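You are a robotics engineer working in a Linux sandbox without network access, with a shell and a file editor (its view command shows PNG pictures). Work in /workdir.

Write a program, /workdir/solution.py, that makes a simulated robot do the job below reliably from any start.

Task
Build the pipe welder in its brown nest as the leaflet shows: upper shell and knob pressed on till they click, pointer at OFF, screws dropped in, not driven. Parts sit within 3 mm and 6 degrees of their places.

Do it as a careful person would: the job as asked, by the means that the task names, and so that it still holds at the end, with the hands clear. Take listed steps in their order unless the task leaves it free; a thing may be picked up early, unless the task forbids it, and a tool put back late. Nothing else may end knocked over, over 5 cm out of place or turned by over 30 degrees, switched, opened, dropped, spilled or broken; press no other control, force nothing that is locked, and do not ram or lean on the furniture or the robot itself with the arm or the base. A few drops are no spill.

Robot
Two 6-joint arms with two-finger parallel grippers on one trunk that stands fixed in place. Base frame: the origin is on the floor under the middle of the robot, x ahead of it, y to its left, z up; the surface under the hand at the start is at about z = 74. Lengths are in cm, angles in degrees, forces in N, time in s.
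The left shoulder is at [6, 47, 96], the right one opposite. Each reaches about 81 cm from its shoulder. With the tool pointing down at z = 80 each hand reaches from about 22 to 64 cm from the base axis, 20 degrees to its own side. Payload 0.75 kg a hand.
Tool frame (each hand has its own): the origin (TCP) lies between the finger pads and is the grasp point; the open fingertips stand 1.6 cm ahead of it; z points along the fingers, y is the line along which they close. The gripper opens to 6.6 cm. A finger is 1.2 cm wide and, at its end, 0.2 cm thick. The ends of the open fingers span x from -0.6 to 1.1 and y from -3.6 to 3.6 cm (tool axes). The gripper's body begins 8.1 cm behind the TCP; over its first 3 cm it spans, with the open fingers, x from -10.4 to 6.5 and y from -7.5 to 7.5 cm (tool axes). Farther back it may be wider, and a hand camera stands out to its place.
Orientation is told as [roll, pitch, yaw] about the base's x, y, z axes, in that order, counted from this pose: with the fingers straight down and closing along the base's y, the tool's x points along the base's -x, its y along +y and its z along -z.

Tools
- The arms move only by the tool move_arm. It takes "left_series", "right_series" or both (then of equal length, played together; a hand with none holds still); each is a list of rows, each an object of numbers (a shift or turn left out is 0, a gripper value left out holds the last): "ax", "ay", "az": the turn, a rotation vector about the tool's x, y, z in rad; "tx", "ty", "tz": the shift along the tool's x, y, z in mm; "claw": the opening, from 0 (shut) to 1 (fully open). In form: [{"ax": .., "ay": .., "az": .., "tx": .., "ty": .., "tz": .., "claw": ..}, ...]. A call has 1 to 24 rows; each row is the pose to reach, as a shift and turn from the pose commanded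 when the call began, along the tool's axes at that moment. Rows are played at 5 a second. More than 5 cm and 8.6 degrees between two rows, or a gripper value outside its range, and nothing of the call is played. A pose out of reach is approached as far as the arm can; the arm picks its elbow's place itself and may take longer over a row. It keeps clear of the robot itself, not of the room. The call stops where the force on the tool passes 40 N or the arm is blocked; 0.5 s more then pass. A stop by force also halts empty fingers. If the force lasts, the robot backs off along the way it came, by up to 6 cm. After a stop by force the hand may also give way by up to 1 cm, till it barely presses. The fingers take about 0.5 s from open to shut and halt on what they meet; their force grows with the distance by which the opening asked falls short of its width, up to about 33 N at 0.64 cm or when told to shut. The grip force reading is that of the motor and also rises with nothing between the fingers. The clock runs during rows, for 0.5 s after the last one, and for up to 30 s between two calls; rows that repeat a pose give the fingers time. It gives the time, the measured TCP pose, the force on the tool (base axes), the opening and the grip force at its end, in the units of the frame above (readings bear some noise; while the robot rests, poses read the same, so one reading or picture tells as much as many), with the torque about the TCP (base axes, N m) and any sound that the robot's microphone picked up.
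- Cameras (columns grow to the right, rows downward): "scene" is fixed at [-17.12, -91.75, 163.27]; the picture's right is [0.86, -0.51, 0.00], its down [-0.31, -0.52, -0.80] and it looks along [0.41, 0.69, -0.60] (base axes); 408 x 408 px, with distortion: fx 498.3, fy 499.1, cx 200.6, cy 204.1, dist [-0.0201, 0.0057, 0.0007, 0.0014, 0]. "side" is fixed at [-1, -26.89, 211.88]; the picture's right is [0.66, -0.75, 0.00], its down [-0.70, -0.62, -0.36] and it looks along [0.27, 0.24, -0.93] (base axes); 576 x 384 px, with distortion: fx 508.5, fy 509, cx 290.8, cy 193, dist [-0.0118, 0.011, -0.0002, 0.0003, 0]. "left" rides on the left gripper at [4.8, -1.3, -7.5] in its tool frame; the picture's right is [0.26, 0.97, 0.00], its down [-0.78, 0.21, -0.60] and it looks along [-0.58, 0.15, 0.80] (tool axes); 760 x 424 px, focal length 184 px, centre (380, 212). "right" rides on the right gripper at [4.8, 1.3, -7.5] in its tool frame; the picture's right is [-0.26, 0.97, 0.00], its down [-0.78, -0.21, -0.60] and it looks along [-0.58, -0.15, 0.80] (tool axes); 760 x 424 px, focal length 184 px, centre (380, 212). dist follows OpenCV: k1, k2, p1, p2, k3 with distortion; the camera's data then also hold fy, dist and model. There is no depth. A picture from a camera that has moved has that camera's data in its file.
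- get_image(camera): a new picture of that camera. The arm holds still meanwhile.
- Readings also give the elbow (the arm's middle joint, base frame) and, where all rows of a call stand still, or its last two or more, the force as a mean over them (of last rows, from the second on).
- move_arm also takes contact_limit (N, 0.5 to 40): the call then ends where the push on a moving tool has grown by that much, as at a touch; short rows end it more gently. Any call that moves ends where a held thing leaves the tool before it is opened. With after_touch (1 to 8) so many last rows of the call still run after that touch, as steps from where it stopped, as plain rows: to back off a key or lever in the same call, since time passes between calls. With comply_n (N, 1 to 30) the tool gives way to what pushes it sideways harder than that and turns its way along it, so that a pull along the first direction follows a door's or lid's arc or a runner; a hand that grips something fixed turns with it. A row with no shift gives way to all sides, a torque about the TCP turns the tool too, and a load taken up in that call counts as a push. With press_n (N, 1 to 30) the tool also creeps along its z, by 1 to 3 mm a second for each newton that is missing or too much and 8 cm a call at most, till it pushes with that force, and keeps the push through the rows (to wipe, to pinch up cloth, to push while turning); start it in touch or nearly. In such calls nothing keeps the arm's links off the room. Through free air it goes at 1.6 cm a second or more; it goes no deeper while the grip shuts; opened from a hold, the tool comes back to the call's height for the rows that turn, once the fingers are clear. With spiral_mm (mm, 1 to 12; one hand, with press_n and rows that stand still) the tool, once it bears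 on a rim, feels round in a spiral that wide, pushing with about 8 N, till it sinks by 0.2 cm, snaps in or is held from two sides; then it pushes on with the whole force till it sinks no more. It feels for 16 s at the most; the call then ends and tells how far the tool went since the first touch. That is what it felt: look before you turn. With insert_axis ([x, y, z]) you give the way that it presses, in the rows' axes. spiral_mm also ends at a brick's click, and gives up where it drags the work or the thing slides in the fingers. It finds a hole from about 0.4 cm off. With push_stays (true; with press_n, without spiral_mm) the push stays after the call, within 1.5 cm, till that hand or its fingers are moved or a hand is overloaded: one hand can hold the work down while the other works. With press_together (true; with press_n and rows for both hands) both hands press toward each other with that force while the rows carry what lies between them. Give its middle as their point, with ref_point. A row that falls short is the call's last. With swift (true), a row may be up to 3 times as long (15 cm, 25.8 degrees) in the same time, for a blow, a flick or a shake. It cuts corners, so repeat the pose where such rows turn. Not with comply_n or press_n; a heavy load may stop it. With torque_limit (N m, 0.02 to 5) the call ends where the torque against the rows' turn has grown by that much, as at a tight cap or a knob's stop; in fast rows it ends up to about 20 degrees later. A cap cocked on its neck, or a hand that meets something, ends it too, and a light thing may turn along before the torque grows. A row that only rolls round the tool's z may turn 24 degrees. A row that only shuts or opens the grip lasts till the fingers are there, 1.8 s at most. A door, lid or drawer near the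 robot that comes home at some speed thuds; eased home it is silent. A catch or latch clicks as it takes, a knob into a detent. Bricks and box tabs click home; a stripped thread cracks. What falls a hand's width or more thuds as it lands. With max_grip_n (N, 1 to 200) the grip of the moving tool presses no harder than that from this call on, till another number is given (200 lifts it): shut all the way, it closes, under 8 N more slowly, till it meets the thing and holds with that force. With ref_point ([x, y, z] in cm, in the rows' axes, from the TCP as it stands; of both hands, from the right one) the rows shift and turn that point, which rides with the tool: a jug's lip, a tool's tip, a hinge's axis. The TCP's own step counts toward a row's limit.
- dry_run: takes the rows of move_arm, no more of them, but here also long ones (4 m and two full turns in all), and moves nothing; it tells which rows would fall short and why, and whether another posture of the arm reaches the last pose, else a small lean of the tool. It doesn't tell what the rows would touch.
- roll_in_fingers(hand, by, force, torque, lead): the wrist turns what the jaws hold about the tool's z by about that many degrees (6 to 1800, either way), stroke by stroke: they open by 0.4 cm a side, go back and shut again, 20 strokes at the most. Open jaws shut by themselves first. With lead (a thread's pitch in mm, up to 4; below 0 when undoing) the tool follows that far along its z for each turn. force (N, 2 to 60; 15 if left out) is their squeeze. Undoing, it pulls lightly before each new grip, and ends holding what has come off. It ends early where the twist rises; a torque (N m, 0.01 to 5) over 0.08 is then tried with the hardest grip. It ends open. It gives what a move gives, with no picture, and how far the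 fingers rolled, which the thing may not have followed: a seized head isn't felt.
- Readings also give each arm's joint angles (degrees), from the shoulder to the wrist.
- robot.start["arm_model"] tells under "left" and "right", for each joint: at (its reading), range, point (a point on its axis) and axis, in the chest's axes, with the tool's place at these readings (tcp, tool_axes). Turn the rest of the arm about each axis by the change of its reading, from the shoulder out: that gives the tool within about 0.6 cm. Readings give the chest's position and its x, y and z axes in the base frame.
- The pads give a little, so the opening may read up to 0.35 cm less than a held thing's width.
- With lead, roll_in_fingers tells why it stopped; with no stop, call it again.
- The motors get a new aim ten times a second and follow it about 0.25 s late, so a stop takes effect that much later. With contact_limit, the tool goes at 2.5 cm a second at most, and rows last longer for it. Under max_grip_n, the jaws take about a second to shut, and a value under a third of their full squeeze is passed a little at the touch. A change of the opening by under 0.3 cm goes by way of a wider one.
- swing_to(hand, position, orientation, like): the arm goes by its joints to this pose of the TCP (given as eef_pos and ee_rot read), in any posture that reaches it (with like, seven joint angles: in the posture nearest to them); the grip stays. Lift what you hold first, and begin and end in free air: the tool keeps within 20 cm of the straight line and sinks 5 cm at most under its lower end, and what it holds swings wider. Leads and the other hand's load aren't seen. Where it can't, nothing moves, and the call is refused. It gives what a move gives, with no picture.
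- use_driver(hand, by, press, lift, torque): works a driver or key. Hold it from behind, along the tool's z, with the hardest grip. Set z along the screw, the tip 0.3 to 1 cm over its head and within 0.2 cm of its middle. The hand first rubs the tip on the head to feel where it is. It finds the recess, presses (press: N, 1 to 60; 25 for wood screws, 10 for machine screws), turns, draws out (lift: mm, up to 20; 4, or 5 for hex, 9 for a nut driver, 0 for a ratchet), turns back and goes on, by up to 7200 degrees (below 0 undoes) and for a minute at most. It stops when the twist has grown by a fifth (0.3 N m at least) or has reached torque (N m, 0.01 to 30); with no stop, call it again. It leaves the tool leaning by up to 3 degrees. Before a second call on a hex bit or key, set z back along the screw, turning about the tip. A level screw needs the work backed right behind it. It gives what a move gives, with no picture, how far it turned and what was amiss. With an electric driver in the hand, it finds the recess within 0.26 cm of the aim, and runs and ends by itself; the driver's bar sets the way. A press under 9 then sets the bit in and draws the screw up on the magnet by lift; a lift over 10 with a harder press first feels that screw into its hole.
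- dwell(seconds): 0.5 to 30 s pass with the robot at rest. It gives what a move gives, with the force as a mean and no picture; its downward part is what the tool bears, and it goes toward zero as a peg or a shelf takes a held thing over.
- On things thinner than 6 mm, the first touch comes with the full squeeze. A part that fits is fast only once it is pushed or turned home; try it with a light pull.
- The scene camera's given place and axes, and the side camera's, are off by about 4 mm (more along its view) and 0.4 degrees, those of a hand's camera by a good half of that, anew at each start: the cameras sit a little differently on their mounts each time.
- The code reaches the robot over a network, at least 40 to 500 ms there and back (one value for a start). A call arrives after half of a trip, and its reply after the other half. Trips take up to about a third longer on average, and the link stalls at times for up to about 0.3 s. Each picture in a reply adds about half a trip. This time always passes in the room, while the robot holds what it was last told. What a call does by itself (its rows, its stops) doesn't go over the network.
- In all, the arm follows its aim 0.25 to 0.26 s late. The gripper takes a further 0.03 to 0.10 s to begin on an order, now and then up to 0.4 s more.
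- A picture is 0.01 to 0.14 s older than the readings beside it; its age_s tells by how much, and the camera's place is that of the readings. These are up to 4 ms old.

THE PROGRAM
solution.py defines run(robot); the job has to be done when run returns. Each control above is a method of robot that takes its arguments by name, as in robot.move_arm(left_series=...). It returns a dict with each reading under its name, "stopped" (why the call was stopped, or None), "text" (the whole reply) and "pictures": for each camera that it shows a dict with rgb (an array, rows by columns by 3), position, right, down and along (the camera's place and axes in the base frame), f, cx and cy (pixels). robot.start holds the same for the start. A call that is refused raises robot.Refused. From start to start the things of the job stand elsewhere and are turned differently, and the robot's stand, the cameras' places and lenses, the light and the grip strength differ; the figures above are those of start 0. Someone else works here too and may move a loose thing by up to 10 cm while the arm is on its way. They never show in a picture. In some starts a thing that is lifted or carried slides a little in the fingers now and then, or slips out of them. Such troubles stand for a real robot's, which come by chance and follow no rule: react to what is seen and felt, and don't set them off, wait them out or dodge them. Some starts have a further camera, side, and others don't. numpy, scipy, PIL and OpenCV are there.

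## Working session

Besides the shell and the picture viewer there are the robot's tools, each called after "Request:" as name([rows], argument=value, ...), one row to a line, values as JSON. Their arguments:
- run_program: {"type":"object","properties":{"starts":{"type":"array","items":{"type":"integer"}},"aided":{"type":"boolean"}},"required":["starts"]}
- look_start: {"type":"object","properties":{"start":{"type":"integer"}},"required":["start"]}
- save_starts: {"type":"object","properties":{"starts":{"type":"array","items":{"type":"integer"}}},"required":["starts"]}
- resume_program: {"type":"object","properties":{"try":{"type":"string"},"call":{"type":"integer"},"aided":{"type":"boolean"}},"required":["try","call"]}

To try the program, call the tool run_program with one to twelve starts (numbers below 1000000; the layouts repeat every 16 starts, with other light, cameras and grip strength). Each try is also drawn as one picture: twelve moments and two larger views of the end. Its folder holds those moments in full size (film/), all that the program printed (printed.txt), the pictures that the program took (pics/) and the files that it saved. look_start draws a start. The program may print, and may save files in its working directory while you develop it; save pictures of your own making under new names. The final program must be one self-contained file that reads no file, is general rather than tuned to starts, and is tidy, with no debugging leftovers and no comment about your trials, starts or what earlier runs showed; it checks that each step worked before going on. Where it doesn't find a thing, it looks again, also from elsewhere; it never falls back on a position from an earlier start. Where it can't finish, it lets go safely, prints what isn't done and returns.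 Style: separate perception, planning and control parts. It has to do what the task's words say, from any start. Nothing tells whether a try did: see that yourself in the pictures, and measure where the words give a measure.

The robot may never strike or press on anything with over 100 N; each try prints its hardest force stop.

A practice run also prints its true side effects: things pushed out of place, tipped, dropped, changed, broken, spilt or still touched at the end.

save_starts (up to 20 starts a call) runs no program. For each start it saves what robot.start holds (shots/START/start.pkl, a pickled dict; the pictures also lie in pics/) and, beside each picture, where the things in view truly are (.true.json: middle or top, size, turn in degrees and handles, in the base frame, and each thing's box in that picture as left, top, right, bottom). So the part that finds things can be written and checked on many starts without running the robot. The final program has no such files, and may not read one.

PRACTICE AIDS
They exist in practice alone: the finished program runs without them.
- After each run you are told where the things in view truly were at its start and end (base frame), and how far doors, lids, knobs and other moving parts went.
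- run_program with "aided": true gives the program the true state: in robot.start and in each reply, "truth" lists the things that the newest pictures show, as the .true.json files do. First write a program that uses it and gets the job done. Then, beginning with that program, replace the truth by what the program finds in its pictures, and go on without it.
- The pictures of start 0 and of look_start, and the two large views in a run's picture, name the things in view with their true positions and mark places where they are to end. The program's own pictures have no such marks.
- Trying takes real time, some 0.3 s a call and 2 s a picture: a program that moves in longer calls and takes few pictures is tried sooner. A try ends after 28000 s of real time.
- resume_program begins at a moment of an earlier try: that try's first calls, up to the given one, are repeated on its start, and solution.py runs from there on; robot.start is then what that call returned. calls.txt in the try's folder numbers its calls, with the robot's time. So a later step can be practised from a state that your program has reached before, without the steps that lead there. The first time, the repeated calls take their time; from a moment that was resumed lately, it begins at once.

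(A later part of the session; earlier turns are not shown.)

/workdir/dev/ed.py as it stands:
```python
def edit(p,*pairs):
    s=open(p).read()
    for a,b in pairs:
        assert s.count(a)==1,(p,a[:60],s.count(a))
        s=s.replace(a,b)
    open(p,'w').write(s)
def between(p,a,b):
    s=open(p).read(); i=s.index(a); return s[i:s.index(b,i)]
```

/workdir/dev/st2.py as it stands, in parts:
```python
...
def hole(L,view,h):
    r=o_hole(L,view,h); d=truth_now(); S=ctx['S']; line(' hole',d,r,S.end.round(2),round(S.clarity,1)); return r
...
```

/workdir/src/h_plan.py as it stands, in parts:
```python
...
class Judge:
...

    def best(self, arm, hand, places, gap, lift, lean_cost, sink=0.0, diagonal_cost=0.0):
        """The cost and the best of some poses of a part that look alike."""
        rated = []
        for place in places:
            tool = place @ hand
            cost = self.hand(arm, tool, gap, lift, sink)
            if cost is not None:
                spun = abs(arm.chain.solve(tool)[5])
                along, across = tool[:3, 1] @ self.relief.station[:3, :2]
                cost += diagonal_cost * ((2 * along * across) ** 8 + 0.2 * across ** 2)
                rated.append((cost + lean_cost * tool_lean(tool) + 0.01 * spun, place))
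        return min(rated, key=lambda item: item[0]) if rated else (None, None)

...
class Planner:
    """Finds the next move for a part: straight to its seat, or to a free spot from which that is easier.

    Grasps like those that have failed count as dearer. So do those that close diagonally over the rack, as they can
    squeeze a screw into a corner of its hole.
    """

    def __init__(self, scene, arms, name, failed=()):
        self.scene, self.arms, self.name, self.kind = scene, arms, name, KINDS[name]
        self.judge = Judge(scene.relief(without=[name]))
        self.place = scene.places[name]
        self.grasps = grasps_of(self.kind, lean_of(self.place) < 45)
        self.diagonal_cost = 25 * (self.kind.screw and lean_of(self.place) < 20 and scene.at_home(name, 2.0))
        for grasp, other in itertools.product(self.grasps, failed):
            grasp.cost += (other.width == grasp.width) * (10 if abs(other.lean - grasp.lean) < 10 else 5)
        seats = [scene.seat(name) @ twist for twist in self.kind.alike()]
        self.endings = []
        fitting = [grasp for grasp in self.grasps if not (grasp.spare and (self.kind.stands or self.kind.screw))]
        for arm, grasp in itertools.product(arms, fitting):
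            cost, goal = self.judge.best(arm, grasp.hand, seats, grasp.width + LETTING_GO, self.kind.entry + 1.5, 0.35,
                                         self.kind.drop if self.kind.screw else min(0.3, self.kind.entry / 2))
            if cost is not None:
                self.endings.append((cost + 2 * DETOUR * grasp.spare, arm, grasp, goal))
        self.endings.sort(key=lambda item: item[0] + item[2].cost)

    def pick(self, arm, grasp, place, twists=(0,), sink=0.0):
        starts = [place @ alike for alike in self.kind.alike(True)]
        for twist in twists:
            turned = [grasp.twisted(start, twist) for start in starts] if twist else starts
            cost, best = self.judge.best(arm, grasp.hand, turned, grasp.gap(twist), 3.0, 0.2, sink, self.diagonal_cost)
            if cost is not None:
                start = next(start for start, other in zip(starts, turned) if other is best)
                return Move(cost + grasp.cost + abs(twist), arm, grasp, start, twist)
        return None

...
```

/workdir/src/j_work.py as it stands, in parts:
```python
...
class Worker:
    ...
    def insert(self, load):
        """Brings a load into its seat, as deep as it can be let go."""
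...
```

```bash
cd /workdir; cat src/j_work.py
```

```text
# ======================================================================================
# The job: handling the parts
# ======================================================================================

SCREW_SQUEEZE = 12.0
SCREW_GAP = 1.6
TOUCH = 4.5
HARDEST_PRESS = 13.0
ATTEMPTS = 10


class Load:
    """A part in a hand. held is its pose in the tool's frame, goal the pose that it is to take.

    pinch: the part's point between the fingertips. twist: the turn about its axis with which it is set down.
    """

    def __init__(self, name, move, held):
        self.name, self.kind, self.move, self.arm = name, KINDS[name], move, move.arm
        self.held, self.pinch, self.support = held, apply(inverse(held), TIP), 0.0
        self.goal, self.twist, self.views, self.tries, self.mishaps = move.goal, pose(), [], 0, 0
        self.least_gap = max(self.arm.gap - 0.4, self.arm.gap / 2)

    def refine(self, view, scene):
        """Finds the part's pose in the tool's frame anew, as it may have slid or turned."""
        self.check_hold()
        if self.kind.stem and self.tries:
            self._refine_by_ends(view)
        elif not self.kind.stem:
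            self._refine_by_edges(view, scene.backdrop([self.name], apply(view.tool, TIP)))

    def _refine_by_ends(self, view):
        self.views = self.views[-1:] + [view]
        if len(self.views) == 2:
            sight = StemSight(self.views, view.tool @ self.held, self.kind)
            note("rod", self.arm.gap, sight.head, sight.end, sight.end_noise, screw=sight)
            self.held = inverse(view.tool) @ sight.pose(0.06, 0.2, view.tool[:3, 1])

    def _refine_by_edges(self, view, others):
        """One picture hardly tells depth, so a pose leaves the last one only by turning, or by sliding one way."""
        def fit_from(pitch=0, x=0, z=0, doubts=(0.05, 3.0, 0.05)):
            start, expected = (view.tool @ shifted(pitched(held, pitch), (x, 0, z)) for held in (self.held, pinched))
            prior = belief([doubts[0], 0.03, doubts[2]], [1.2, doubts[1], 1.2], view.tool)
            return Fit([view], self.kind.shape, start, carried(prior, start[:3, 3] - apply(view.tool, TIP)), others,
                       (6, 4, 3, 2), 3.0 if self.kind.big else 2.0, expected)

        hidden, view.hidden = view.hidden, view.bare
        pinched = shifted(self.held, TIP - apply(self.held, self.pinch))
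        fit = first = fit_from() if self.support else fit_from(doubts=(0.07, 2.0, 0.15))
        if fit.support < max(0.92 * self.support, 0.3):
            fits = [fit_from(pitch=pitch, doubts=(doubt, 5, doubt)) for size, doubt in ((7, 0.07), (16, 0.15), (28, 0.2))
                    for pitch in (-size, size)]
            fits += [fit_from(x=x, doubts=(0.2, 2, 0.04)) for x in (-0.4, 0.4)]
            fits += [fit_from(z=z, doubts=(0.04, 2, 0.2)) for z in (-0.3, 0.3, 0.7)]
            other = max(fits, key=lambda found: found.support)
            fit = other if other.support > fit.support * (1.06 if self.kind.big else 1.17) + 0.02 else fit
        view.hidden = hidden
        note("held", self.name, "%.2f" % fit.support, fit.count, difference(self.held, inverse(view.tool) @ fit.place), "" if fit is first else "other %.2f" % first.support, fit=fit)
        self.held = inverse(view.tool) @ fit.place
        if fit is not first or not self.support:
            self.pinch = apply(inverse(self.held), TIP)
        self.support = max(fit.support, 0.95 * self.support)

    def is_held(self):
        return self.arm.gap > self.least_gap

    def check_hold(self):
        if not self.is_held():
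            raise Mishap("the %s slipped out" % self.name)

    def hanging(self):
        """How far the part reaches below the fingertips."""
        return apply(self.arm.tool, TIP)[2] - apply(self.place(), self.kind.skin)[:, 2].min()

    def place(self):
        return self.arm.tool @ self.held

    def miss(self):
        return apply(self.goal, self.kind.nose) - apply(self.place(), self.kind.nose)

    def height(self):
        return -self.miss()[2]

    def bearing(self):
        """The force with which the part bears on something, friction in the joints included."""
        return self.arm.force[2] + self.kind.weight

    def entered(self):
        return self.height() < self.kind.sure + 0.07

    def touched_at(self, height):
        """Corrects the part's depth before the camera by the height at which it met its seat's rim."""
        excess = height - self.kind.entry - 0.06 * bool(self.kind.slant)
        sight = (apply(self.held, self.kind.nose) - self.arm.camera.mount[:3, 3]) * [1, 0, 1]
        if abs(excess) < 0.35 and not self.kind.big:
            self.held = shifted(self.held, -0.6 * excess * sight / (self.arm.tool[2, :3] @ sight))
            self.pinch = apply(inverse(self.held), TIP)

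    def sides(self):
        """The level directions along and across the fingers' closing; the second one flips from try to try."""
        across = unit(self.tool_at(0)[:3, 1] * [1, 1, 0])
        return across, np.cross(UP, across) * (-1) ** self.tries

    def hand(self):
        """The tool's pose in the frame of the goal."""
        return inverse(self.held)

    def tool_at(self, height):
        """The tool's pose that holds the part at a height over its goal."""
        return shifted(self.goal, height * UP) @ self.hand()

    def landing(self):
        """The pose in which the part comes down. A part without a chamfer comes with one edge first."""
        along = self.sides()[1]
        tipping = np.r_[0.1 * along + 0.05 * UP, np.radians(self.kind.slant) * np.cross(along, UP)]
        return nudged(self.goal, tipping) if self.kind.slant else self.goal

    def lower(self, height, force, stride=0.4):
        """Goes down to a height over the goal, or till the part bears on something with a force."""
        for step in range(12):
            way = self.height() - height
            if way < 0.04 or self.bearing() > force:
                break
            self.arm.sink(min(way + 0.05, stride), 0.14)


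class HeldScrew(Load):
    """A screw, held by its head. The head stays put between the fingers, but the shank may swing.

    misses: where its tip has come down in vain, counted from the hole, and how widely that rules the hole out.
    """

    CATCH = 0.11
    OFFSETS = np.array(list(itertools.product(np.arange(-0.24, 0.25, 0.03), np.arange(-0.6, 0.61, 0.03))))

    def __init__(self, name, move, held):
        super().__init__(name, move, held)
        self.misses, self.touches = [], 0

    def is_held(self):
        return self.arm.grip > 1.5 and self.arm.gap > 0.04

    def refine(self, view, scene):
        self.check_hold()
        sight = ScrewSight([view], view.tool @ self.held)
        self.held = inverse(view.tool) @ sight.pose(0.005, 0.3, view.tool[:3, 1])
        note("rod", self.arm.gap, sight.end, sight.clarity, lean_of(self.place()), screw=sight)

    def hand(self):
        """The hand stays turned as planned, even if the screw hangs askew."""
        planned = self.move.grasp.hand
        return shifted(planned, -apply(planned @ self.held, self.kind.nose))

    def head(self):
        return apply(self.place(), RodSight.HEAD)

    def ray(self, tool):
        """The way in which the camera sees the tip with the tool in a pose, scaled to fall by one."""
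        ray = tool[:3, :3] @ (self.held[:3, 3] - self.arm.camera.mount[:3, 3])
        return ray / -ray[2]

    def draw_out(self):
        """Lifts the screw out of its hole in the rack without canting it. Where it jams, it is worked to and fro."""
        arm, clear = self.arm, self.head() + 1.3 * UP
        arm.rise(0.4)
        for sway in (0, 0.8, -1.2, 1.5, -1.5):
            if sway:
                arm.sink(0.3)
                arm.sweep(*[sway * share * arm.tool[:3, 1] * [1, 1, 0] for share in (0.3, 0.6, 1, 1, 1, 1, 1, 1, 0.5, 0)])
            arm.lead(apply(self.held, RodSight.HEAD), clear, 0.35, 7.0)
            self.check_hold()
            if self.head()[2] > clear[2] - 0.3:
                return
            note("jammed", sway, self.head() - clear, arm.force)
        raise Mishap("the %s doesn't come out" % self.name)

    def landing(self):
        """Aims where the tip most likely finds the hole, after the misses so far.

        The flatter the camera sees it, the less sure its place is along the line of sight.
        """
        def chance(tips, holes, width=self.CATCH):
            return 0.8 * np.exp(-np.sum((tips - holes) ** 2, -1) / (2 * width ** 2))

        axes = np.array([self.sides()[0], np.cross(UP, self.sides()[0])])
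        doubts = [0.09, 0.16 * np.clip(length(self.ray(self.tool_at(0))[:2]), 1, 2)]
        odds = (1 + np.sum((self.OFFSETS / doubts) ** 2, 1)) ** -2
        for miss, width in self.misses:
            odds = odds * (1 - chance(axes @ miss, self.OFFSETS, width))
        return shifted(self.goal, self.OFFSETS[(chance(self.OFFSETS[:, None], self.OFFSETS) @ odds).argmax()] @ axes)

    def entered(self):
        return self.height() < self.kind.entry - 0.4

    def come_down(self):
        """Lowers the tip into the hole, or onto the shell beside it. Returns where it arrived."""
        landing, tip = shifted(self.landing(), self.kind.entry * UP), self.held[:3, 3]
        self.arm.home_in(shifted(landing, 0.5 * UP) @ self.hand(), tip, 0.15, 0.2, 3)
        touch = self.arm.lead(tip, landing[:3, 3] - 0.55 * UP, 0.17, TOUCH, 0.62)
        return np.r_[touch[:2], self.place()[2, 3]]

    def missed(self, touch, width=CATCH):
        """Notes a miss, and corrects how deep the screw sits by the height at which it met the shell."""
        self.misses.append((touch - self.goal[:3, 3], width))
        excess = self.height() - self.kind.entry + 0.07
        if not -0.35 < excess < 0.8:
            return touch
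        self.touches = 1 if excess > 0.3 else self.touches + 1
        depth = max(excess, -0.2) / (self.touches + 0.7)
        shift = depth * self.ray(self.arm.tool)
        self.held = self.held @ pose(-depth * UP)
        self.misses = [(miss + shift, width) for miss, width in self.misses]
        return touch + shift

    def stand_over(self, tip, slack):
        """Brings the head over a point at which the tip is caught, if it is farther from there than some slack."""
        offset = (tip - self.head()) * [1, 1, 0]
        if length(offset) > slack:
            offset = offset * min(1.0, 0.8 / length(offset))
            self.arm.sweep(offset / 2, offset + 0.04 * unit(offset), offset)
        self.held = inverse(self.arm.tool) @ pointing(self.head(), tip)

    def is_in_hole(self, view, hole):
        """Whether a view shows the shank ending at a hole, and not going down past the shell."""
        head = apply(view.tool @ self.held, RodSight.HEAD)
        sight = ScrewSight([view], pointing(head, hole), RodSight.HEAD[2] - length(head - hole))
        note("hole", sight.end, sight.clarity, self.arm.gap, state(self), screw=sight)
        return sight.clarity > 0.3 and abs(sight.end[0]) < 0.25 and -0.32 < sight.end[1] < 0.2


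class Worker:
    """Picks the parts up and sets them in."""

    def __init__(self, lookout):
        self.lookout, self.scene, self.arms = lookout, lookout.scene, lookout.arms
        self.load, self.upset, self.squeeze = None, False, 15.0
        self.failed, self.tamped = [], False

    def approach(self, name, move):
        """Brings the open fingers round a part. Returns the pose that the tool should have."""
        arm, grasp, scene, kind, lookout = move.arm, move.grasp, self.scene, KINDS[name], self.lookout
        lookout.use(arm)
        scene.places[name] = move.start
        tool, judge = grasp.twisted(move.start, move.twist) @ grasp.hand, Judge(scene.relief([name]))
        gap = SCREW_GAP if kind.screw and scene.at_home(name) else judge.opening(tool, grasp.gap(move.twist))
        rise = apply(move.start, kind.skin)[:, 2].max() - apply(tool, finger_points(gap))[:, 2].min()
        arm.travel(shifted(tool, (rise + 0.8) * UP), max(gap, 2.5), CRUISE)
        view = lookout.look(arm)
        doubt = 0.06 if scene.at_home(name) else 0.09 if view.placed else 0.2
        tipping = 0.7 if min(lean_of(move.start), abs(lean_of(move.start) - 88.5)) < 3 else 3.0
        fit = lookout.measure(name, [view], move.start, [doubt, doubt, 0.04 * tipping], [tipping, tipping, 2.5])
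        if not (kind.screw or scene.at_home(name)) and fit.support < 0.35 and lookout.shows(name, view, fit.place) < 0.1:
            raise Mishap("the %s isn't where it was" % name)
        scene.places[name] = fit.place
        tool = arm.tool @ inverse(view.tool) @ grasp.twisted(fit.place, move.twist) @ grasp.hand
        if kind.screw:
            arm.home_in(shifted(tool, 0.45 * UP), across=0.15, along=0.2, tries=3, gap=gap)
            arm.lead(TIP, apply(tool, TIP) + 0.04 * UP, 0.17, TOUCH + 1)
            arm.relax()
            if apply(arm.tool, TIP)[2] > apply(tool, TIP)[2] + 0.14:
                arm.lead(TIP, apply(tool, TIP) + 0.04 * UP, 0.17, TOUCH + 1)
            miss = apply(tool, TIP) - apply(arm.tool, TIP)
        else:
            miss = arm.home_in(tool, across=0.12, gap=gap, clear=np.clip(rise - 0.5, 0, 1))
        note("near", name, gap, miss, arm.force[2])
        if length(miss[:2]) > 0.35 or miss[2] < -0.4:
            raise Mishap("the fingers don't get round the %s" % name)
        for step in range(3 if np.ptp(apply(fit.place, kind.skin)[:, 2]) < 0.7 else 0):
            if arm.force[2] < TOUCH:
                arm.sink(0.12)
        return tool

    def pick(self, name, move):
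        """Takes a part up."""
        arm, grasp, kind = move.arm, move.grasp, KINDS[name]
        tool = self.approach(name, move)
        by_head = kind.screw and not grasp.spare
        arm.close(np.clip(0.48 - 0.64 * SCREW_SQUEEZE / self.squeeze, 0.15, 0.2) if by_head else 0.0, grasp.width > 0.6)
        held = inverse(arm.tool) @ tool @ inverse(grasp.hand)
        held = shifted(inverse(grasp.hand), (apply(held, apply(grasp.hand, TIP)) - TIP) * [1, 0, 1])
        note("grip", name, arm.gap, arm.grip, arm.force[2])
        if not max(grasp.width - 0.45, 0.62 * grasp.width if by_head else 0.05) < arm.gap < grasp.width + 0.3:
            raise Mishap("the fingers missed the %s" % name)
        self.squeeze = max(self.squeeze, arm.grip)
        load = (HeldScrew if kind.screw else Load)(name, move, held)
        load.twist = inverse(self.target(load)) @ move.goal
        if kind.screw:
            load.draw_out()
            if arm.gap < 0.34:
                arm.set_gap(0)
            note("out", apply(arm.tool, TIP) - apply(tool, TIP), arm.force, arm.gap, arm.grip)
        arm.rise(2.0 if kind.screw else 3.5)
        self.load = load
        if not kind.screw:
            load.refine(self.lookout.look(arm, load), self.scene)

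    def target(self, load):
        """The load's goal in the scene. Its own goal also allows for the arm's error."""
        return (self.scene.seat(load.name) if load.move.to_seat else load.move.goal) @ load.twist
< truncated lines 300-309 >
...) > -0.5

    def carry(self, load, height):
        """Brings a load over its goal, or over one that looks alike if it has turned in the fingers."""
        arm = load.arm
        for attempt in range(3):
            if not self.is_reachable(load):
                _, goal = Judge(self.scene.relief([load.name])).best(
                    arm, load.hand(), [load.goal @ twist for twist in load.kind.alike()], arm.gap, height, 0.35, 0.4)
                if goal is None:
                    break
                load.twist, load.goal = load.twist @ inverse(load.goal) @ goal, goal
            arm.travel(load.tool_at(height), None, CRUISE + load.hanging())
            self.sight(load)
            if self.is_reachable(load):
                return
        raise Mishap("the %s has turned in the fingers" % load.name)

    def sight(self, load):
        """Measures the load and its goal in one picture."""
        view = self.lookout.look(load.arm, load)
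        if load.move.to_seat and self.scene.seated:
            self.lookout.find_shell(view)
        if not load.kind.screw:
            load.refine(view, self.scene)
        load.goal = load.arm.tool @ inverse(view.tool) @ self.target(load)

    def set_down(self, load):
        """Stands a load on the bench."""
        load.arm.glide(load.tool_at(0.5), step=0.6)
        load.lower(-0.15, 5.0)
        self.scene.places[load.name] = self.target(load) @ inverse(load.goal) @ shifted(load.place(), -load.height() * UP)
        self.let_go(load)

    def let_go(self, load):
        """Opens the fingers as far as there is room, and lifts them clear."""
        arm, width, judge = load.arm, load.move.grasp.width, Judge(self.scene.relief([load.name]))
        tool = self.target(load) @ inverse(load.goal) @ arm.tool
        top = apply(load.place(), load.kind.skin)[:, 2].max()
        arm.relax()
        self.load, gap = None, judge.widest(tool, width)
        arm.set_gap(gap)
        note("open", gap, arm.gap, arm.grip, arm.force[2])
        if arm.grip > 1.5:
            gap = min(max(arm.gap, gap) + 0.4, FULL_GAP)
            arm.set_gap(gap)
        wider = judge.widest(shifted(tool, 0.5 * UP), width)
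        if wider > gap + 0.3:
            arm.rise(0.6)
            arm.set_gap(wider)
        arm.rise(max(top - apply(arm.tool, finger_points(arm.gap))[:, 2].min() + 1.0, 1.0))

    def land(self, load):
        """Lowers a load onto its seat's rim, or past it."""
        kind = load.kind
        hover = kind.entry + (0.3 if kind.big else 0.25)
        load.arm.home_in(shifted(load.landing(), hover * UP) @ load.hand(), apply(load.held, kind.nose), 0.08, 0.15, 3)
        load.lower(kind.sure, TOUCH, 0.19)

    def feel_round(self, load):
        """Slides a load that lightly bears on a rim to and fro, and follows it down where it gives."""
        arm, (across, along) = load.arm, load.sides()
        if load.bearing() > 6:
            arm.push(UP * min(0.035 * (load.bearing() - 4), 0.3))
        if not load.kind.slant:
            toward = unit(load.miss() * [1, 1, 0])
            arm.sweep(*[toward * reach for reach in (0.2, 0.35, 0.35, 0, 0)])
            load.lower(load.kind.sure, TOUCH - 1, 0.15)
        if not load.entered():
            miss = load.miss() * [1, 1, 0]
            middle, end = miss @ across, miss @ along - 0.24
            arm.sweep(*[across * (middle + side) + along * reach for side, reach in zip(
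                [0.3, 0.3, -0.3, -0.3] * 3, np.linspace(end + 0.42, end, 12))], miss - 0.1 * along, miss - 0.1 * UP)
            load.lower(load.kind.sure, TOUCH, 0.15)

    def try_entry(self, load):
        """Lands a load on its seat and feels for the way in. Tells whether it went in."""
        self.land(load)
        trace = [state(load)]
        rim = load.height()
        for attempt in range(2):
            before = load.height()
            if not load.entered():
                self.feel_round(load)
                trace += [state(load)]
            if load.height() > before - 0.1:
                break
        note("TRY", load.name, "IN" if load.entered() else "no", *trace)
        if load.entered():
            return True
        load.touched_at(rim)
        return False

    def push_home(self, load):
        """Takes a load that has entered down to where it can be let go. Tells whether it got there."""
        arm, kind = load.arm, load.kind
        if self.has_clicked(load):
            return True
        if not kind.stem:
            load.refine(self.lookout.look(arm, load), self.scene)
        note("in", state(load), lean_of(load.place()))
        if load.height() > kind.entry - 0.12 or lean_of(load.place()) > kind.slant + 4:
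            return False
        load.lower(kind.drop, 7.0)
        for wiggle in range(3):
            hangs = load.height() > kind.drop + 0.15 or kind.big and kind.buttons and load.bearing() > 6
            if hangs and not self.has_clicked(load):
                miss = load.miss() * [1, 1, 0]
                arm.sweep(*[miss + [x, y, 0] for x, y in circle(0, 0, 0.2, 6)], miss)
                load.lower(kind.drop, 7.0)
                note("wiggle", state(load))
        if kind.buttons and not kind.big and load.height() < 0.35 and not self.has_clicked(load):
            load.lower(-0.3, 9.0)
        note("down", state(load))
        if self.has_clicked(load):
            return True
        if load.tries and kind.stands and kind.entry < 0.8 and not kind.buttons:
            return load.height() < kind.entry - 0.27 and length(load.miss()[:2]) < 0.2
        return load.height() < kind.drop + 0.25 and length(load.miss()[:2]) < 0.33

    def insert(self, load):
        """Brings a load into its seat, as deep as it can be let go."""
        arm, kind = load.arm, load.kind
        self.carry(load, kind.entry + 1.2)
        while not (self.try_entry(load) and self.push_home(load)):
            load.tries += 1
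            if load.tries % (6 if kind.stands else 16) == 0:
                raise Mishap("the %s doesn't go in" % load.name)
            arm.rise(max(kind.entry + 0.7 - load.height(), 0.3))
            if kind.stem:
                load.views = [self.lookout.look(arm, load)]
                arm.rise(1.0)
            self.sight(load)
            if not self.is_reachable(load):
                self.carry(load, kind.entry + 1.2)

    def aim_screw(self, load):
        """Measures a screw against the plain top of the shell, then brings it over its hole and measures that."""
        arm, plain = load.arm, apply(self.scene.shell(), PLAIN_TOP)
        tool = load.tool_at(CRUISE - load.goal[2, 3])
        shown = shifted(tool, plain - (CRUISE - plain[2]) * load.ray(tool) - apply(tool, load.held[:3, 3]))
        cruise = apply(tool, TIP)[2]
        arm.travel(shown if Judge(None).reach(arm, shown, 0) is not None else tool, None, cruise)
        load.refine(self.lookout.look(arm, load), self.scene)
        arm.travel(load.tool_at(load.kind.entry + 1.2), None, cruise)
        self.sight(load)

    def try_hole(self, load):
        """Lets a screw down at its hole, and checks by a look that it goes in. Tells whether it did."""
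        kind, touch = load.kind, load.come_down()
        note("TRY", load.name, "IN" if load.entered() else "no", 10 * (touch - load.goal[:3, 3])[:2], state(load))
        if not load.entered():
            load.stand_over(load.missed(touch), 0.2)
            load.lower(kind.entry - 0.55, TOUCH, 0.2)
            note("stood", state(load), lean_of(load.place()))
        if not load.entered():
            return False
        if not load.is_in_hole(self.lookout.look(load.arm, load), apply(self.scene.seat(load.name), kind.entry * UP)):
            load.missed(touch, 0.2)
            return False
        load.stand_over(load.goal[:3, 3], 0.15)
        load.lower(kind.drop, 7.0)
        note("down", state(load))
        return load.height() < kind.entry - 0.75

    def drop_in(self, load):
        """Brings a screw into its hole, as deep as it can be let go."""
        self.aim_screw(load)
        while not self.try_hole(load):
            load.tries += 1
            if load.tries % 16 == 0:
                raise Mishap("the %s doesn't go in" % load.name)
            load.arm.rise(max(load.kind.entry + 0.7 - load.height(), 0.3))
            self.aim_screw(load)

    def is_seated(self, name, arm):
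        """Checks with a look whether a part that was let go sits in its seat."""
        arm.set_gap(max(arm.gap, min(arm.gap + 1.5, 4.0)))
        views, place = [self.lookout.look(arm)], self.scene.places[name]
        if KINDS[name].screw:
            score = Litter(self.scene, views, name).in_hole(place)
            note("seated", score)
            return score > 0.47
        found = self.lookout.standing(name, views, place)
        if found is None or not found.plausible:
            return False
        self.scene.places[name] = found.place
        return self.scene.in_seat(name)

    def catches(self):
        """How many catches hold, going by the sounds."""
        return self.lookout.sounds.count("snap") - self.lookout.sounds.count("pop")

    def has_clicked(self, load):
        """Whether a load's catch has taken."""
        return bool(load.kind.buttons) and self.catches() > sum(bool(KINDS[name].buttons) for name in self.scene.seated)

    def press(self, point, force, way):
        """Presses on a point with shut fingertips, till something clicks, a force is reached or a way is made."""
        choice = Judge(self.scene.relief()).pressing(self.arms, point + 0.3 * UP)
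        if choice is None:
            return
        arm, tool = choice
        self.lookout.use(arm)
        arm.travel(shifted(tool, 1.5 * UP), 0, CRUISE)
        view, before = self.lookout.look(arm), self.catches()
        tool = arm.tool @ inverse(view.tool) @ tool
        arm.home_in(shifted(tool, 0.2 * UP), across=0.15, along=0.2, tries=2)
        for step in range(12):
            arm.sink(0.2)
            note("press", apply(arm.tool, TIP) - point, arm.force, arm.sounds)
            if arm.force[2] > force or self.catches() != before or tool[2, 3] - arm.tool[2, 3] > way + 0.3:
                break
        arm.rise(2.5)

    def tamp(self, name):
        """Presses lightly on a part that has stuck on the way into its seat."""
        crown = KINDS[name].crown
        point = apply(self.scene.places[name], crown)
        note("TAMP", name)
        self.press(point, 7.0, point[2] - apply(self.scene.seat(name), crown)[2] + 0.3)
        self.tamped = True

    def latch(self):
        """Presses the seated parts that have a catch until each has clicked. Tells whether they all hold."""
        names = [name for name in self.scene.seated if KINDS[name].buttons]
        for name in names[::-1]:
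            for button in KINDS[name].buttons:
                if self.catches() < len(names):
                    self.press(apply(self.scene.seat(name), button), HARDEST_PRESS, 1.0)
        return self.catches() >= len(names)

    def recover(self, keep=True):
        """Gets the hand clear after a mishap. What it still holds is stood on the bench, unless it would fall over."""
        load, arm = self.load, self.lookout.active
        if load is None and 0.05 < arm.gap < 6:
            arm.set_gap(arm.gap + 0.5)
        if load is not None:
            self.scene.places[load.name] = load.place()
            load.mishaps += 1
        arm.rise(max(1.0, CRUISE - 1 - apply(arm.tool, TIP)[2]))
        if load is not None and not load.is_held():
            self.load = None
        elif load is not None and (load.kind.stands or load.mishaps > 2 or not keep):
            load.move = Planner(self.scene, [arm], load.name).put_back(load.move, load.held)
            load.goal, load.twist = load.move.goal, pose()
            arm.travel(load.tool_at(2.0), None, CRUISE + 2)
            self.set_down(load)
        self.upset = False

    def take(self, name):
        """Plans a part's next move, and picks it up."""
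        move = Planner(self.scene, self.arms, name, self.failed).next_move()
        if move is None:
            raise Mishap("no hand can take the %s as it lies" % name)
        note("PLAN", name, move.arm.side, move.grasp.width, move.grasp.lean, move.twist, move.to_seat, move.cost)
        self.failed.append(move.grasp)
        self.tamped = False
        self.pick(name, move)

    def deliver(self, load):
        """Ends a load's move. Tells whether it then sits in its seat."""
        if not load.move.to_seat:
            self.carry(load, 1.5)
            self.set_down(load)
            self.failed.pop()
            return False
        (self.drop_in if load.kind.screw else self.insert)(load)
        self.scene.places[load.name] = self.target(load)
        self.let_go(load)
        return self.is_seated(load.name, load.arm)

    def advance(self, name, jammed):
        """Does what a part that is in sight needs next. Tells whether it then sits in its seat."""
        scene = self.scene
        if self.load is None:
            if scene.in_seat(name) and not jammed:
                return True
            if KINDS[name].crown and scene.over_seat(name) and not self.tamped:
                self.tamp(name)
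                return False
            self.take(name)
        return self.deliver(self.load)

    def install(self, name):
        """Does one part's step of the leaflet. Tells whether that worked."""
        scene, jammed, self.failed = self.scene, False, []
        for attempt in range(ATTEMPTS):
            note("ATTEMPT", name, attempt, snapshot=(self, name))
            try:
                if self.upset:
                    self.recover()
                if name not in scene.seated:
                    if self.load is None and not self.lookout.locate(name, attempt > 0):
                        return False
                    seated, jammed = self.advance(name, jammed), False
                    if not seated:
                        continue
                    scene.seat_part(name)
                if self.latch():
                    return True
                if KINDS[name].buttons:
                    scene.seated.remove(name)
                    jammed = True
            except Mishap as mishap:
                note("MISHAP", str(mishap))
                self.upset = True
        return False

    def withdraw(self):
        """Lets go of what is held and takes both hands away."""
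        for attempt in range(4):
            try:
                if self.upset or self.load:
                    self.recover(keep=False)
                for arm in self.arms:
                    self.lookout.park(arm)
                return
            except Mishap:
                self.upset = True


def pitched(held, degrees):
    """A held part's pose after it has turned about the line between the fingertips."""
    return pose(TIP) @ turn("y", degrees) @ pose(-TIP) @ held
```

```bash
cd /workdir; cat src/k_run.py; cat build.py; cat /tmp/t_sq.py
```

```text
def run(robot):
    lookout = Lookout(robot)
    try:
        lookout.prepare()
    except Mishap as mishap:
        print("Nothing is built:", mishap)
        return
    worker, steps = Worker(lookout), list(KINDS)
    while steps and worker.install(steps[0]):
        steps.pop(0)
    worker.withdraw()
    print("Not done: " + ", ".join(steps) if steps else "The pipe welder is built.")
"""src/*.py -> solution.py, without the development notes"""
import ast,glob,sys,builtins,symtable
out=[]
for f in sorted(glob.glob('/workdir/src/*.py')):
    text=open(f).read(); lines=text.split('\n'); drop=set()
    for node in ast.walk(ast.parse(text)):
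        dev=(isinstance(node,ast.Expr) and isinstance(node.value,ast.Call) and getattr(node.value.func,'id','')=='note'
             or isinstance(node,ast.Assign) and getattr(node.targets[0],'id','')=='trace'
             or isinstance(node,ast.AugAssign) and getattr(node.target,'id','')=='trace')
        if dev: drop|=set(range(node.lineno-1,node.end_lineno))
    out.append('\n'.join(l for i,l in enumerate(lines) if i not in drop).strip('\n'))
text='\n\n\n'.join(out)+'\n'; compile(text,'solution.py','exec')
top=symtable.symtable(text,'s','exec'); defined={s.get_name() for s in top.get_symbols() if s.is_assigned() or s.is_imported() or s.is_namespace()}; used=set()
def walk(t):
    for s in t.get_symbols():
        if s.is_referenced() and (s.is_global() or t is top): used.add(s.get_name())
        elif t is not top and t.get_type()=='function' and s.is_local() and not s.is_referenced() and not s.is_parameter() and s.get_name()!='_' and not any(s.get_name() in c.get_identifiers() for c in t.get_children()): print('unused local',t.get_name(),s.get_name())
    for c in t.get_children(): walk(c)
walk(top)
print('undefined',used-defined-set(dir(builtins)),'unused',defined-used)
print('long',[(i+1,len(l)) for i,l in enumerate(text.split('\n')) if len(l)>120])
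open(sys.argv[1] if len(sys.argv)>1 else '/workdir/solution.py','w').write(text); print(len(text.split('\n')),'lines')
import sys; sys.path.insert(0,'/workdir/dev')
from lib import *
for s in range(16):
    sc=true_scene(s); arms=[Arm(FakeRobot(s),h,[]) for h in('left','right')]
    for n in KINDS:
        if not KINDS[n].screw: sc.seat_part(n)
    out=[]
    for i in range(1,6):
        n='screw %d'%i; P=Planner(sc,arms,n); a=P.direct(P.place); P.diagonal_cost=0; b=P.direct(P.place)
        f=lambda m:'--' if m is None else '%s%d c%.0f a%.0f'%(m.arm.side[0],m.grasp.lean,m.cost,np.degrees(np.arccos(abs((m.start@m.grasp.hand)[:3,1]@sc.station[:3,0]))))
        hi=sum(1 for c,arm,g,goal in P.endings if g.lean in(46,52))
        out.append('%s (%s) %d'%(f(a),f(b),hi)); sc.seat_part(n)
    print(s,station_pose(s)[:2,3].round(0),' | '.join(out))
```

```bash
cd /workdir; cat > /tmp/e1.py <<'EOF'
import sys; sys.path.insert(0,'/workdir/dev')
from ed import edit
edit('/workdir/src/h_plan.py',
('''    def best(self, arm, hand, places, gap, lift, lean_cost, sink=0.0, diagonal_cost=0.0):''',
 '''    def best(self, arm, hand, places, gap, lift, lean_cost, sink=0.0, skew_cost=0.0):'''),
('''                cost += diagonal_cost * ((2 * along * across) ** 8 + 0.2 * across ** 2)
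''','''                skew = np.arctan2(across, along)
                cost += skew_cost * (np.sin(6 * skew) ** 2 + 0.4 * np.sin(3 * skew) ** 2)
'''),
('''    Grasps like those that have failed count as dearer. So do those that close diagonally over the rack, as they can
    squeeze a screw into a corner of its hole.
''','''    Grasps like those that have failed count as dearer. So do those that close askew on the six-sided head of a screw
    in the rack, which then snaps round and may wedge in its hole.
'''),
('''self.diagonal_cost = 25 * (''','''self.skew_cost = 30 * ('''),
('''sink, self.diagonal_cost)''','''sink, self.skew_cost)'''))
EOF
python /tmp/e1.py; sed -i 's/P.diagonal_cost/P.skew_cost/' /tmp/t_sq.py; time python /tmp/t_sq.py; cat src/dc_screw.py
```

```text
0 [44.  2.] l24 c14 a60 (l24 c13 a30) 8 | l24 c15 a60 (l24 c13 a45) 8 | l32 c19 a60 (l32 c18 a45) 8 | r32 c21 a60 (r32 c18 a45) 8 | r24 c17 a60 (r24 c14 a45) 8
1 [39. -3.] l24 c14 a60 (l24 c13 a45) 8 | l24 c13 a60 (l24 c13 a45) 8 | r16 c12 a60 (r16 c11 a45) 8 | r16 c9 a60 (r16 c9 a45) 8 | r16 c9 a60 (r16 c9 a45) 6
2 [39. -3.] l24 c14 a60 (l24 c13 a45) 8 | l24 c13 a60 (l24 c13 a45) 8 | r16 c12 a60 (r16 c11 a45) 8 | r16 c9 a60 (r16 c9 a45) 8 | r16 c9 a60 (r16 c9 a45) 6
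3 [39.  7.] l16 c9 a60 (l16 c9 a30) 8 | l16 c9 a60 (l16 c9 a45) 8 | l16 c9 a60 (l16 c9 a45) 8 | l16 c10 a60 (l16 c9 a45) 8 | l24 c14 a60 (l24 c13 a45) 8
4 [44. -3.] l32 c18 a60 (l32 c18 a45) 8 | l32 c26 a60 (l32 c20 a45) 8 | r32 c19 a60 (r32 c19 a45) 8 | r24 c14 a60 (r24 c14 a45) 8 | r16 c11 a60 (r16 c9 a30) 4
5 [44. -3.] l32 c18 a60 (l32 c18 a45) 8 | l32 c26 a60 (l32 c20 a45) 8 | r32 c19 a60 (r32 c19 a45) 8 | r24 c14 a60 (r24 c14 a45) 8 | r16 c11 a60 (r16 c9 a30) 4
6 [39. -3.] l24 c14 a60 (l24 c13 a45) 8 | l24 c13 a60 (l24 c13 a45) 8 | r16 c12 a60 (r16 c11 a45) 8 | r16 c9 a60 (r16 c9 a45) 8 | r16 c9 a60 (r16 c9 a45) 6
7 [44.  2.] l24 c14 a60 (l24 c13 a30) 8 | l24 c15 a60 (l24 c13 a45) 8 | l32 c19 a60 (l32 c18 a45) 8 | r32 c21 a60 (r32 c18 a45) 8 | r24 c17 a60 (r24 c14 a45) 8
8 [ 39. -13.] r16 c9 a60 (r16 c9 a45) 8 | r16 c9 a60 (r16 c9 a45) 8 | r16 c10 a60 (r16 c10 a30) 8 | r16 c10 a60 (r16 c9 a30) 8 | r16 c10 a60 (r16 c9 a30) 4
9 [34. -8.] r16 c9 a60 (r16 c9 a45) 8 | r16 c9 a60 (r16 c9 a45) 8 | r16 c10 a60 (r16 c10 a45) 8 | r16 c10 a60 (r16 c9 a45) 8 | r16 c10 a60 (r16 c9 a30) 4
10 [44.  2.] l24 c14 a60 (l24 c13 a30) 8 | l24 c15 a60 (l24 c13 a45) 8 | l32 c19 a60 (l32 c18 a45) 8 | r32 c21 a60 (r32 c18 a45) 8 | r24 c17 a60 (r24 c14 a45) 8
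11 [39. -8.] r24 c14 a60 (r24 c14 a45) 8 | r16 c9 a60 (r16 c9 a45) 8 | r16 c10 a60 (r16 c10 a45) 8 | r16 c9 a60 (r16 c9 a30) 8 | r16 c9 a60 (r16 c9 a30) 4
12 [44. -8.] r32 c24 a60 (r32 c19 a45) 8 | r32 c19 a60 (r24 c16 a45) 8 | r24 c14 a60 (r16 c14 a30) 8 | r16 c9 a60 (r16 c9 a30) 8 | r16 c9 a60 (r16 c9 a30) 4
13 [39.  7.] l16 c9 a60 (l16 c9 a30) 8 | l16 c9 a60 (l16 c9 a45) 8 | l16 c9 a60 (l16 c9 a45) 8 | l16 c10 a60 (l16 c9 a45) 8 | l24 c14 a60 (l24 c13 a45) 8
14 [39. -3.] l24 c14 a60 (l24 c13 a45) 8 | l24 c13 a60 (l24 c13 a45) 8 | r16 c12 a60 (r16 c11 a45) 8 | r16 c9 a60 (r16 c9 a45) 8 | r16 c9 a60 (r16 c9 a45) 6
15 [44.  2.] l24 c14 a60 (l24 c13 a30) 8 | l24 c15 a60 (l24 c13 a45) 8 | l32 c19 a60 (l32 c18 a45) 8 | r32 c20 a60 (r32 c18 a45) 8 | r24 c17 a60 (r24 c14 a45) 8


class RodSight:
    """A thin held part in some pictures. The fingers hide most of its edges, so it is found by its two ends,
    which stay put in the pictures while the ground moves.

    head and end tell how far its upper and lower ends lie from where they are expected, across the picture
    and up along the part. place is its expected pose in the last view.
    """

    STEP = 0.025
    HEAD = PIVOT = np.array([0.0, 0.0, 2.56])

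    def __init__(self, views, place):
        self.views, self.place = views, place
        ray = unit(apply(place, self.HEAD / 2) - views[-1].eye)
        across = unit(np.cross(place[:3, 2], ray))
        self.axes = np.array([across, np.cross(ray, across)])
        self.slant = float(place[:3, 2] @ self.axes[1])
        self.head, self.end = np.zeros((2, 2))
        self.head_noise = self.end_noise = 1.0

    def _colours(self, point, offsets):
        pixels = self.views[-1].project(apply(self.place, point) + offsets @ self.axes)
        return np.array([view.colours(pixels) for view in self.views])

    def pose(self, slide, swing, closing):
        """The part's likeliest pose, if it may have slid and its tip swung by so much since it was last measured."""
        pivot = apply(self.place, self.PIVOT)
        information = belief(slide, np.degrees(swing / self.PIVOT[2])) + np.outer(*[np.r_[closing, 0, 0, 0] / 0.02] * 2)
        pull = np.zeros(6)
        for point, offset, noise in ((self.HEAD, self.head, self.head_noise), (np.zeros(3), self.end, self.end_noise)):
            rows = np.c_[self.axes, np.cross(apply(self.place, point) - pivot, self.axes)] / noise
            information, pull = information + rows.T @ rows, pull + rows.T @ offset / noise
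        return nudged(self.place @ pose(self.PIVOT), np.linalg.solve(information, pull)) @ pose(-self.PIVOT)


def pointing(head, point):
    """The pose of a screw with its head at one point and its shank toward another."""
    axis = unit(head - point)
    return pose(head, spin(unit(np.cross(UP, axis)) * np.arccos(min(axis[2], 1.0)))) @ pose(-RodSight.HEAD)


class ScrewSight(RodSight):
    """A held screw. Its shank shows as a band of one colour, unlike what lies to either side of it.

    sunk: how much of it a hole hides. clarity: how sharply the band ends.
    """

    CONTRASTS = np.array([[0.12, 0.12, 0.12], [0.7, -0.7, 0], [0.45, 0.45, -0.9]])

    def __init__(self, views, place, sunk=0.0):
        super().__init__(views, place)
        span = (self.HEAD[2] - sunk) * self.slant
        rises, sides = np.arange(max(span - 0.6, 0.3), -1.0, -self.STEP), np.arange(-0.7, 0.71, self.STEP)
        middles = np.stack(np.broadcast_arrays(sides[:, None] * (1 - rises / max(span, 0.7)), rises), -1)
        votes = self._votes(sunk * UP, middles, (rises > 0.15) & (rises < 0.8))
        scores = np.cumsum(votes, 1) * self.STEP - 0.4 * rises ** 2 - 1.0 * sides[:, None] ** 2
        side, end = np.unravel_index(scores.argmax(), scores.shape)
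        self.end = middles[side, end] - [0, 0.04]
        self.clarity = float(votes[side, max(end - 12, 0):end + 1].mean() - votes[side, end:end + 12].mean())
        self.end_noise = 0.05 / np.clip(self.clarity, 0.1, 0.9) ** 1.5

    def _votes(self, origin, middles, shank):
        """For points on some lines from the head, how much more they look like its shank than like the ground."""
        left, *inner, right = (self._colours(origin, middles + [side, 0]) @ self.CONTRASTS.T
                               for side in (-0.25, -0.06, 0, 0.06, 0.25))
        inner, between = np.mean(inner, 0), right - left
        spread = np.sum(between ** 2, -1)
        ground = left + np.clip(np.sum((inner - left) * between, -1) / (spread + 1), 0.1, 0.9)[..., None] * between
        own = np.median(inner[:, :, shank], (0, 2))[:, None]
        contrast = own - ground
        strength = np.sum(contrast ** 2, -1)
        share = np.clip(np.sum((inner - ground) * contrast, -1) / (strength + 1), 0, 1)
        grey = np.interp(np.linalg.norm(own[..., 1:], axis=-1) / (own[..., 0] + 5), (0.8, 1.8), (1, 0))
        return ((2 * share * grey - 1) * strength / (strength + 200 + 0.15 * spread)).mean(0)


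class StemSight(RodSight):
    """A held indicator. Its ends are where its hue stops."""

    HEAD, PIVOT = np.array([0.0, 0.0, 2.8]), np.array([0.0, 0.0, 1.95])

    def __init__(self, views, place, kind):
        super().__init__(views, place)
        extent = (apply(place, kind.shape.corners()) - apply(place, self.PIVOT)) @ self.axes[1]
        rises = np.arange(extent.min() - 1.0, extent.max() + 0.6, self.STEP)
        offsets = np.stack(np.broadcast_arrays(np.array([-0.12, 0, 0.12])[:, None], rises), -1)
        colours, channel = self._colours(self.PIVOT, offsets), int(np.argmax(kind.colours[0]))
        rest = np.delete(colours, channel, -1).max(-1) * (1.25 if channel == 0 else 1.0)
        hue = (colours[..., channel] - rest) / (colours.sum(-1) + 40)
        hue = hue.max(1).min(0)
        own = np.median(hue[np.abs(rises) < 0.2])
        if own > 0.06:
            votes = np.clip(hue / own - 0.55, -0.25, 0.25) * self.STEP
            sums = np.cumsum(votes)
            head = rises[(sums - 0.1 * (rises - extent.max()) ** 2).argmax()] - extent.max() + 0.04
            end = rises[(sums + 0.05 * (rises - extent.min()) ** 2).argmin()] - extent.min() - 0.13
            if abs(end) > 0.2:
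                self.head, self.end, self.head_noise, self.end_noise = np.array([0, head]), np.array([0, end]), 0.15, 0.08


class Litter(Stock):
    """Finds a screw that isn't held. It shows as a short grey streak, unlike the ground round it, with one end thicker.

    PATTERN: points along and across a lying screw from its middle, and how much a streak counts at each.
    TRUST, ON_END: what is added to the score of a screw that stands in its hole, or on open ground.
    """

    CELL, TRUST, ON_END = 0.125, 0.13, 0.16
    PATTERN = np.array([(along, 0, 0.1) for along in np.linspace(-1.15, 1.25, 10)]
                       + [(along, side, -0.04) for along in np.linspace(-1.2, 0.6, 6) for side in (-0.36, 0.36)]
                       + [(along, side, 0.03) for along in (1.12, 1.28) for side in (-0.17, 0.17)]
                       + [(along, side, -0.06) for along in (-1.15, -0.95) for side in (-0.22, 0.22)]
                       + [(along, 0, -0.1) for along in (-2.0, -1.7, -1.5, 1.55, 1.75, 2.0)]
                       + [(1.2, side, -0.04) for side in (-0.5, 0.5)])

    def __init__(self, scene, views, name):
        super().__init__(scene, views, [name])
        self.hide(join([LABEL.moved(scene.seat("upper shell"))] + [
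            KINDS[other].shape.moved(place) for other, place in scene.places.items() if KINDS[other].weight]), 1)
        self.kind, self.stands = KINDS[name], scene.stands(name)
        self.streaks = [self._streaks(evidence) for evidence in self.evidences]
        level, highest = (self.ground.height(self.points.reshape(-1, 3), margin)[0].reshape(self.points.shape[:2])
                          for margin in (0.0, 0.7))
        self.points[..., 2] = scene.station[2, 3] + level + 0.22
        brink = apply(inverse(scene.station), self.points)[..., 1] < BENCH_EDGE
        self.uneven = np.clip(2 * (highest - cv2.erode(level, np.ones((9, 9), np.uint8)) + brink) - 0.3, 0, 1)

    @staticmethod
    def _streaks(evidence):
        """How much each pixel looks like a thin grey thing."""
        rgb = evidence.rgb.clip(0, 255).astype(np.uint8)
        own, ground = rgb.astype(np.float32), cv2.medianBlur(rgb, 15).astype(np.float32)
        tint, ground_tint = tint_of(own), tint_of(ground)
        brighter = (own - ground).mean(2) / (ground.mean(2) + 20)
        contrast = np.hypot(np.maximum(brighter / 0.22, -brighter / 0.7),
                            (ground_tint - tint).clip(0) / (0.008 + 0.4 * ground_tint))
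        grey = np.clip((0.12 + 0.9 * ground_tint - tint) / 0.1, 0, 1) * np.clip((own.max(2) - 45) / 25, 0, 1)
        return contrast.clip(0, 1) * grey * np.clip(0.6 + 10 * evidence.surprise.astype(np.float32), 0, 1)

    def _seen(self, points):
        """How clearly the views show a streak at some points."""
        total, weight = 0.0, 0.1
        for evidence, streaks in zip(self.evidences, self.streaks):
            worth, pixels = evidence.worth(points)[1], evidence.view.project(points).astype(np.float32)
            total, weight = total + worth * cv2.remap(streaks, pixels, None, cv2.INTER_LINEAR), weight + worth
        return total / weight

    def _improve(self, flat):
        """The best score and pose near a guess: a screw's middle, and the yaw and the slope toward its head."""
        guess, changes = flat, np.array(list(itertools.product((0, -1, 1), repeat=5))) * [0.15, 0.15, 0.2, 0.12, 0.18]
        for step in (1, 1, 0.6, 0.6, 0.35, 0.35, 0.2):
            guesses = guess + step * changes
            axes = Rotation.from_euler("yz", guesses[:, [4, 3]] * [-1, 1]).as_matrix().transpose(0, 2, 1)
            scores = self._seen(guesses[:, None, :3] + self.PATTERN[:, :2] @ axes[:, :2]) @ self.PATTERN[:, 2]
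            scores -= np.abs(guesses - flat) @ [0, 0, 0.15, 0, 0.12] + (guesses[:, 2] < flat[2] - 0.07)
            guess = guesses[scores.argmax()]
        if (np.abs(guess - flat)[[2, 4]] < 0.2).all():
            guess[[2, 4]] = flat[[2, 4]]
        place = flat_pose(*guess[:3], np.degrees(guess[3])) @ turn("y", 90 - np.degrees(guess[4]))
        return scores.max(), place @ pose(-self.kind.middle)

    def _lying(self, window, inside):
        """The best score and pose of a screw that lies in a part of the grid."""
        points, uneven, yaws, scores = self.points[window], self.uneven[window], np.arange(0, 360, 10), []
        chart = self._seen(points).astype(np.float32)
        for yaw in yaws:
            kernel = np.zeros((35, 35), np.float32)
            cells = np.rint(self.PATTERN[:, :2] @ turn("z", -yaw)[:2, :2] / self.CELL).astype(int) + 17
            np.add.at(kernel, (cells[:, 1], cells[:, 0]), self.PATTERN[:, 2])
            scores.append(cv2.filter2D(chart, -1, kernel))
        best = np.where(inside, np.max(scores, 0) - 0.12 * uneven, -1)
        yaws, found = yaws[np.argmax(scores, 0)] + yaw_of(self.scene.station), []
        while len(found) < 10 and best.max() > -1:
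            cell = np.unravel_index(best.argmax(), best.shape)
            for flip in (0, 180):
                score, place = self._improve(np.r_[points[cell], np.radians(yaws[cell] + flip), 0.05])
                found.append((score - 0.2 * uneven[cell], place))
            best[np.linalg.norm((points - points[cell])[..., :2], axis=2) < 1.5] = -1
        return max(found, key=lambda item: item[0])

    def _standing(self, heads, axes=UP):
        """The best score and pose among some standing screws. A head shows as a disc, a bare shank as a band."""
        axes, drops = np.broadcast_to(axes, heads.shape), np.linspace(0.35, 2.45, 8)
        shanks = heads[:, None] - drops[:, None] * axes[:, None]
        below, own = self.ground.height(shanks.reshape(-1, 3), 0.0)
        bare, scores = (own > below + 0.05).reshape(len(heads), -1), []
        for evidence, streaks in zip(self.evidences, self.streaks):
            def seen(points):
                return cv2.remap(streaks, evidence.view.project(points).astype(np.float32), None, cv2.INTER_LINEAR)

            rays = heads - evidence.view.eye
            rays /= np.linalg.norm(rays, axis=1, keepdims=True)
            slant = np.linalg.norm(np.cross(rays, axes), axis=1, keepdims=True)
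            across = np.cross(rays, axes) / (slant + 1e-6)
            plane, flank = np.stack([across, np.cross(across, rays)], 1), 0.36 * across[:, None]
            disc = seen(heads[:, None] + np.r_[[(0, 0)], circle(0, 0, 0.15, 4)] @ plane).mean(1)
            ring = np.sort(seen(heads[:, None] + circle(0, 0, 0.48, 8) @ plane), 1)[:, :-1].mean(1)
            band = seen(shanks) - 0.35 * (1 + seen(shanks + flank) + seen(shanks - flank))
            band *= bare * (evidence.worth(shanks)[1] > 0) * (drops * slant > 0.25) * np.sqrt(slant)
            scores.append(np.ma.array(0.5 * disc - 0.35 * ring + 0.14 * band.sum(1), mask=evidence.worth(heads)[1] == 0))
        scores = np.ma.array(scores)
        witnesses = np.minimum((scores.count(0) + 1) / (min(len(scores), 2) + 1), 1)
        scores = (scores.mean(0) + scores.min(0)).filled(0) / 2 * witnesses
        best = scores.argmax()
        return scores[best], pointing(heads[best], heads[best] - axes[best])

    def _on_end(self, window, inside):
        """The best score and pose of a screw that stands on its tip in a part of the grid."""
        heads = self.points[window] + RodSight.HEAD - 0.2 * UP
        likely = np.argsort(-self._seen(heads)[inside])[:2000]
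        return self._standing(heads[inside][likely])

    def _askew(self, stand):
        """The best score and pose of a screw that has stuck in a hole's wall, or leans on its rim."""
        head, rim = apply(stand, RodSight.HEAD), self.ground.height(stand[None, :3, 3], 0.4)
        stuck = np.vstack([head + grid_of_shifts(0.8, 0.1) + lift * UP for lift in (0.25, 0.45)])
        axes = np.array([spin(np.radians([*lean, 0]))[:, 2] for angle in (12, 24, 36, 48)
                         for lean in circle(0, 0, angle, 16)] * 4)
        leaning = apply(stand, (rim[0] - rim[1]) * UP) + axes * np.repeat([1.4, 1.7, 2.0, 2.3], len(axes) // 4)[:, None]
        return max(self._standing(stuck), self._standing(leaning, axes), key=lambda item: item[0])

    def in_hole(self, stand):
        """How well the views bear out a screw that stands in a hole as it should."""
        heads = apply(stand, RodSight.HEAD) + grid_of_shifts(0.15, 0.05)
        return self._standing(np.vstack([heads + lift * UP for lift in (-0.1, 0, 0.1)]))[0]

    def find(self, near, reach):
        """The pose of the screw within reach of a point, or None. One that stands also looks like one that lies."""
        inside = np.linalg.norm((self.points - near)[..., :2], axis=2) < reach
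        if not inside.any() or not self.evidences:
            return None
        window = tuple(np.s_[max(cells.min() - 17, 0):cells.max() + 18] for cells in np.nonzero(inside))
        found = [self._on_end(window, inside[window])]
        for stand in self.stands:
            if length((stand[:3, 3] - near)[:2]) < reach + 0.5:
                found += [(self.in_hole(stand) + self.TRUST, stand), self._askew(stand)]
        score, place = max(found, key=lambda item: item[0])
        note("upright", np.array([item[0] for item in found]), apply(inverse(self.scene.station), apply(place, self.kind.middle)), lean_of(place))
        if score > 0.55:
            return place
        found += [(found[0][0] + self.ON_END, found[0][1]), self._lying(window, inside[window])]
        score, place = max(found, key=lambda item: item[0])
        note("litter", found[-1][0], score, apply(inverse(self.scene.station), apply(place, self.kind.middle)), lean_of(place))
        return place if score > 0.5 else None
real	0m17.150s
user	0m16.624s
sys	0m0.197s
```

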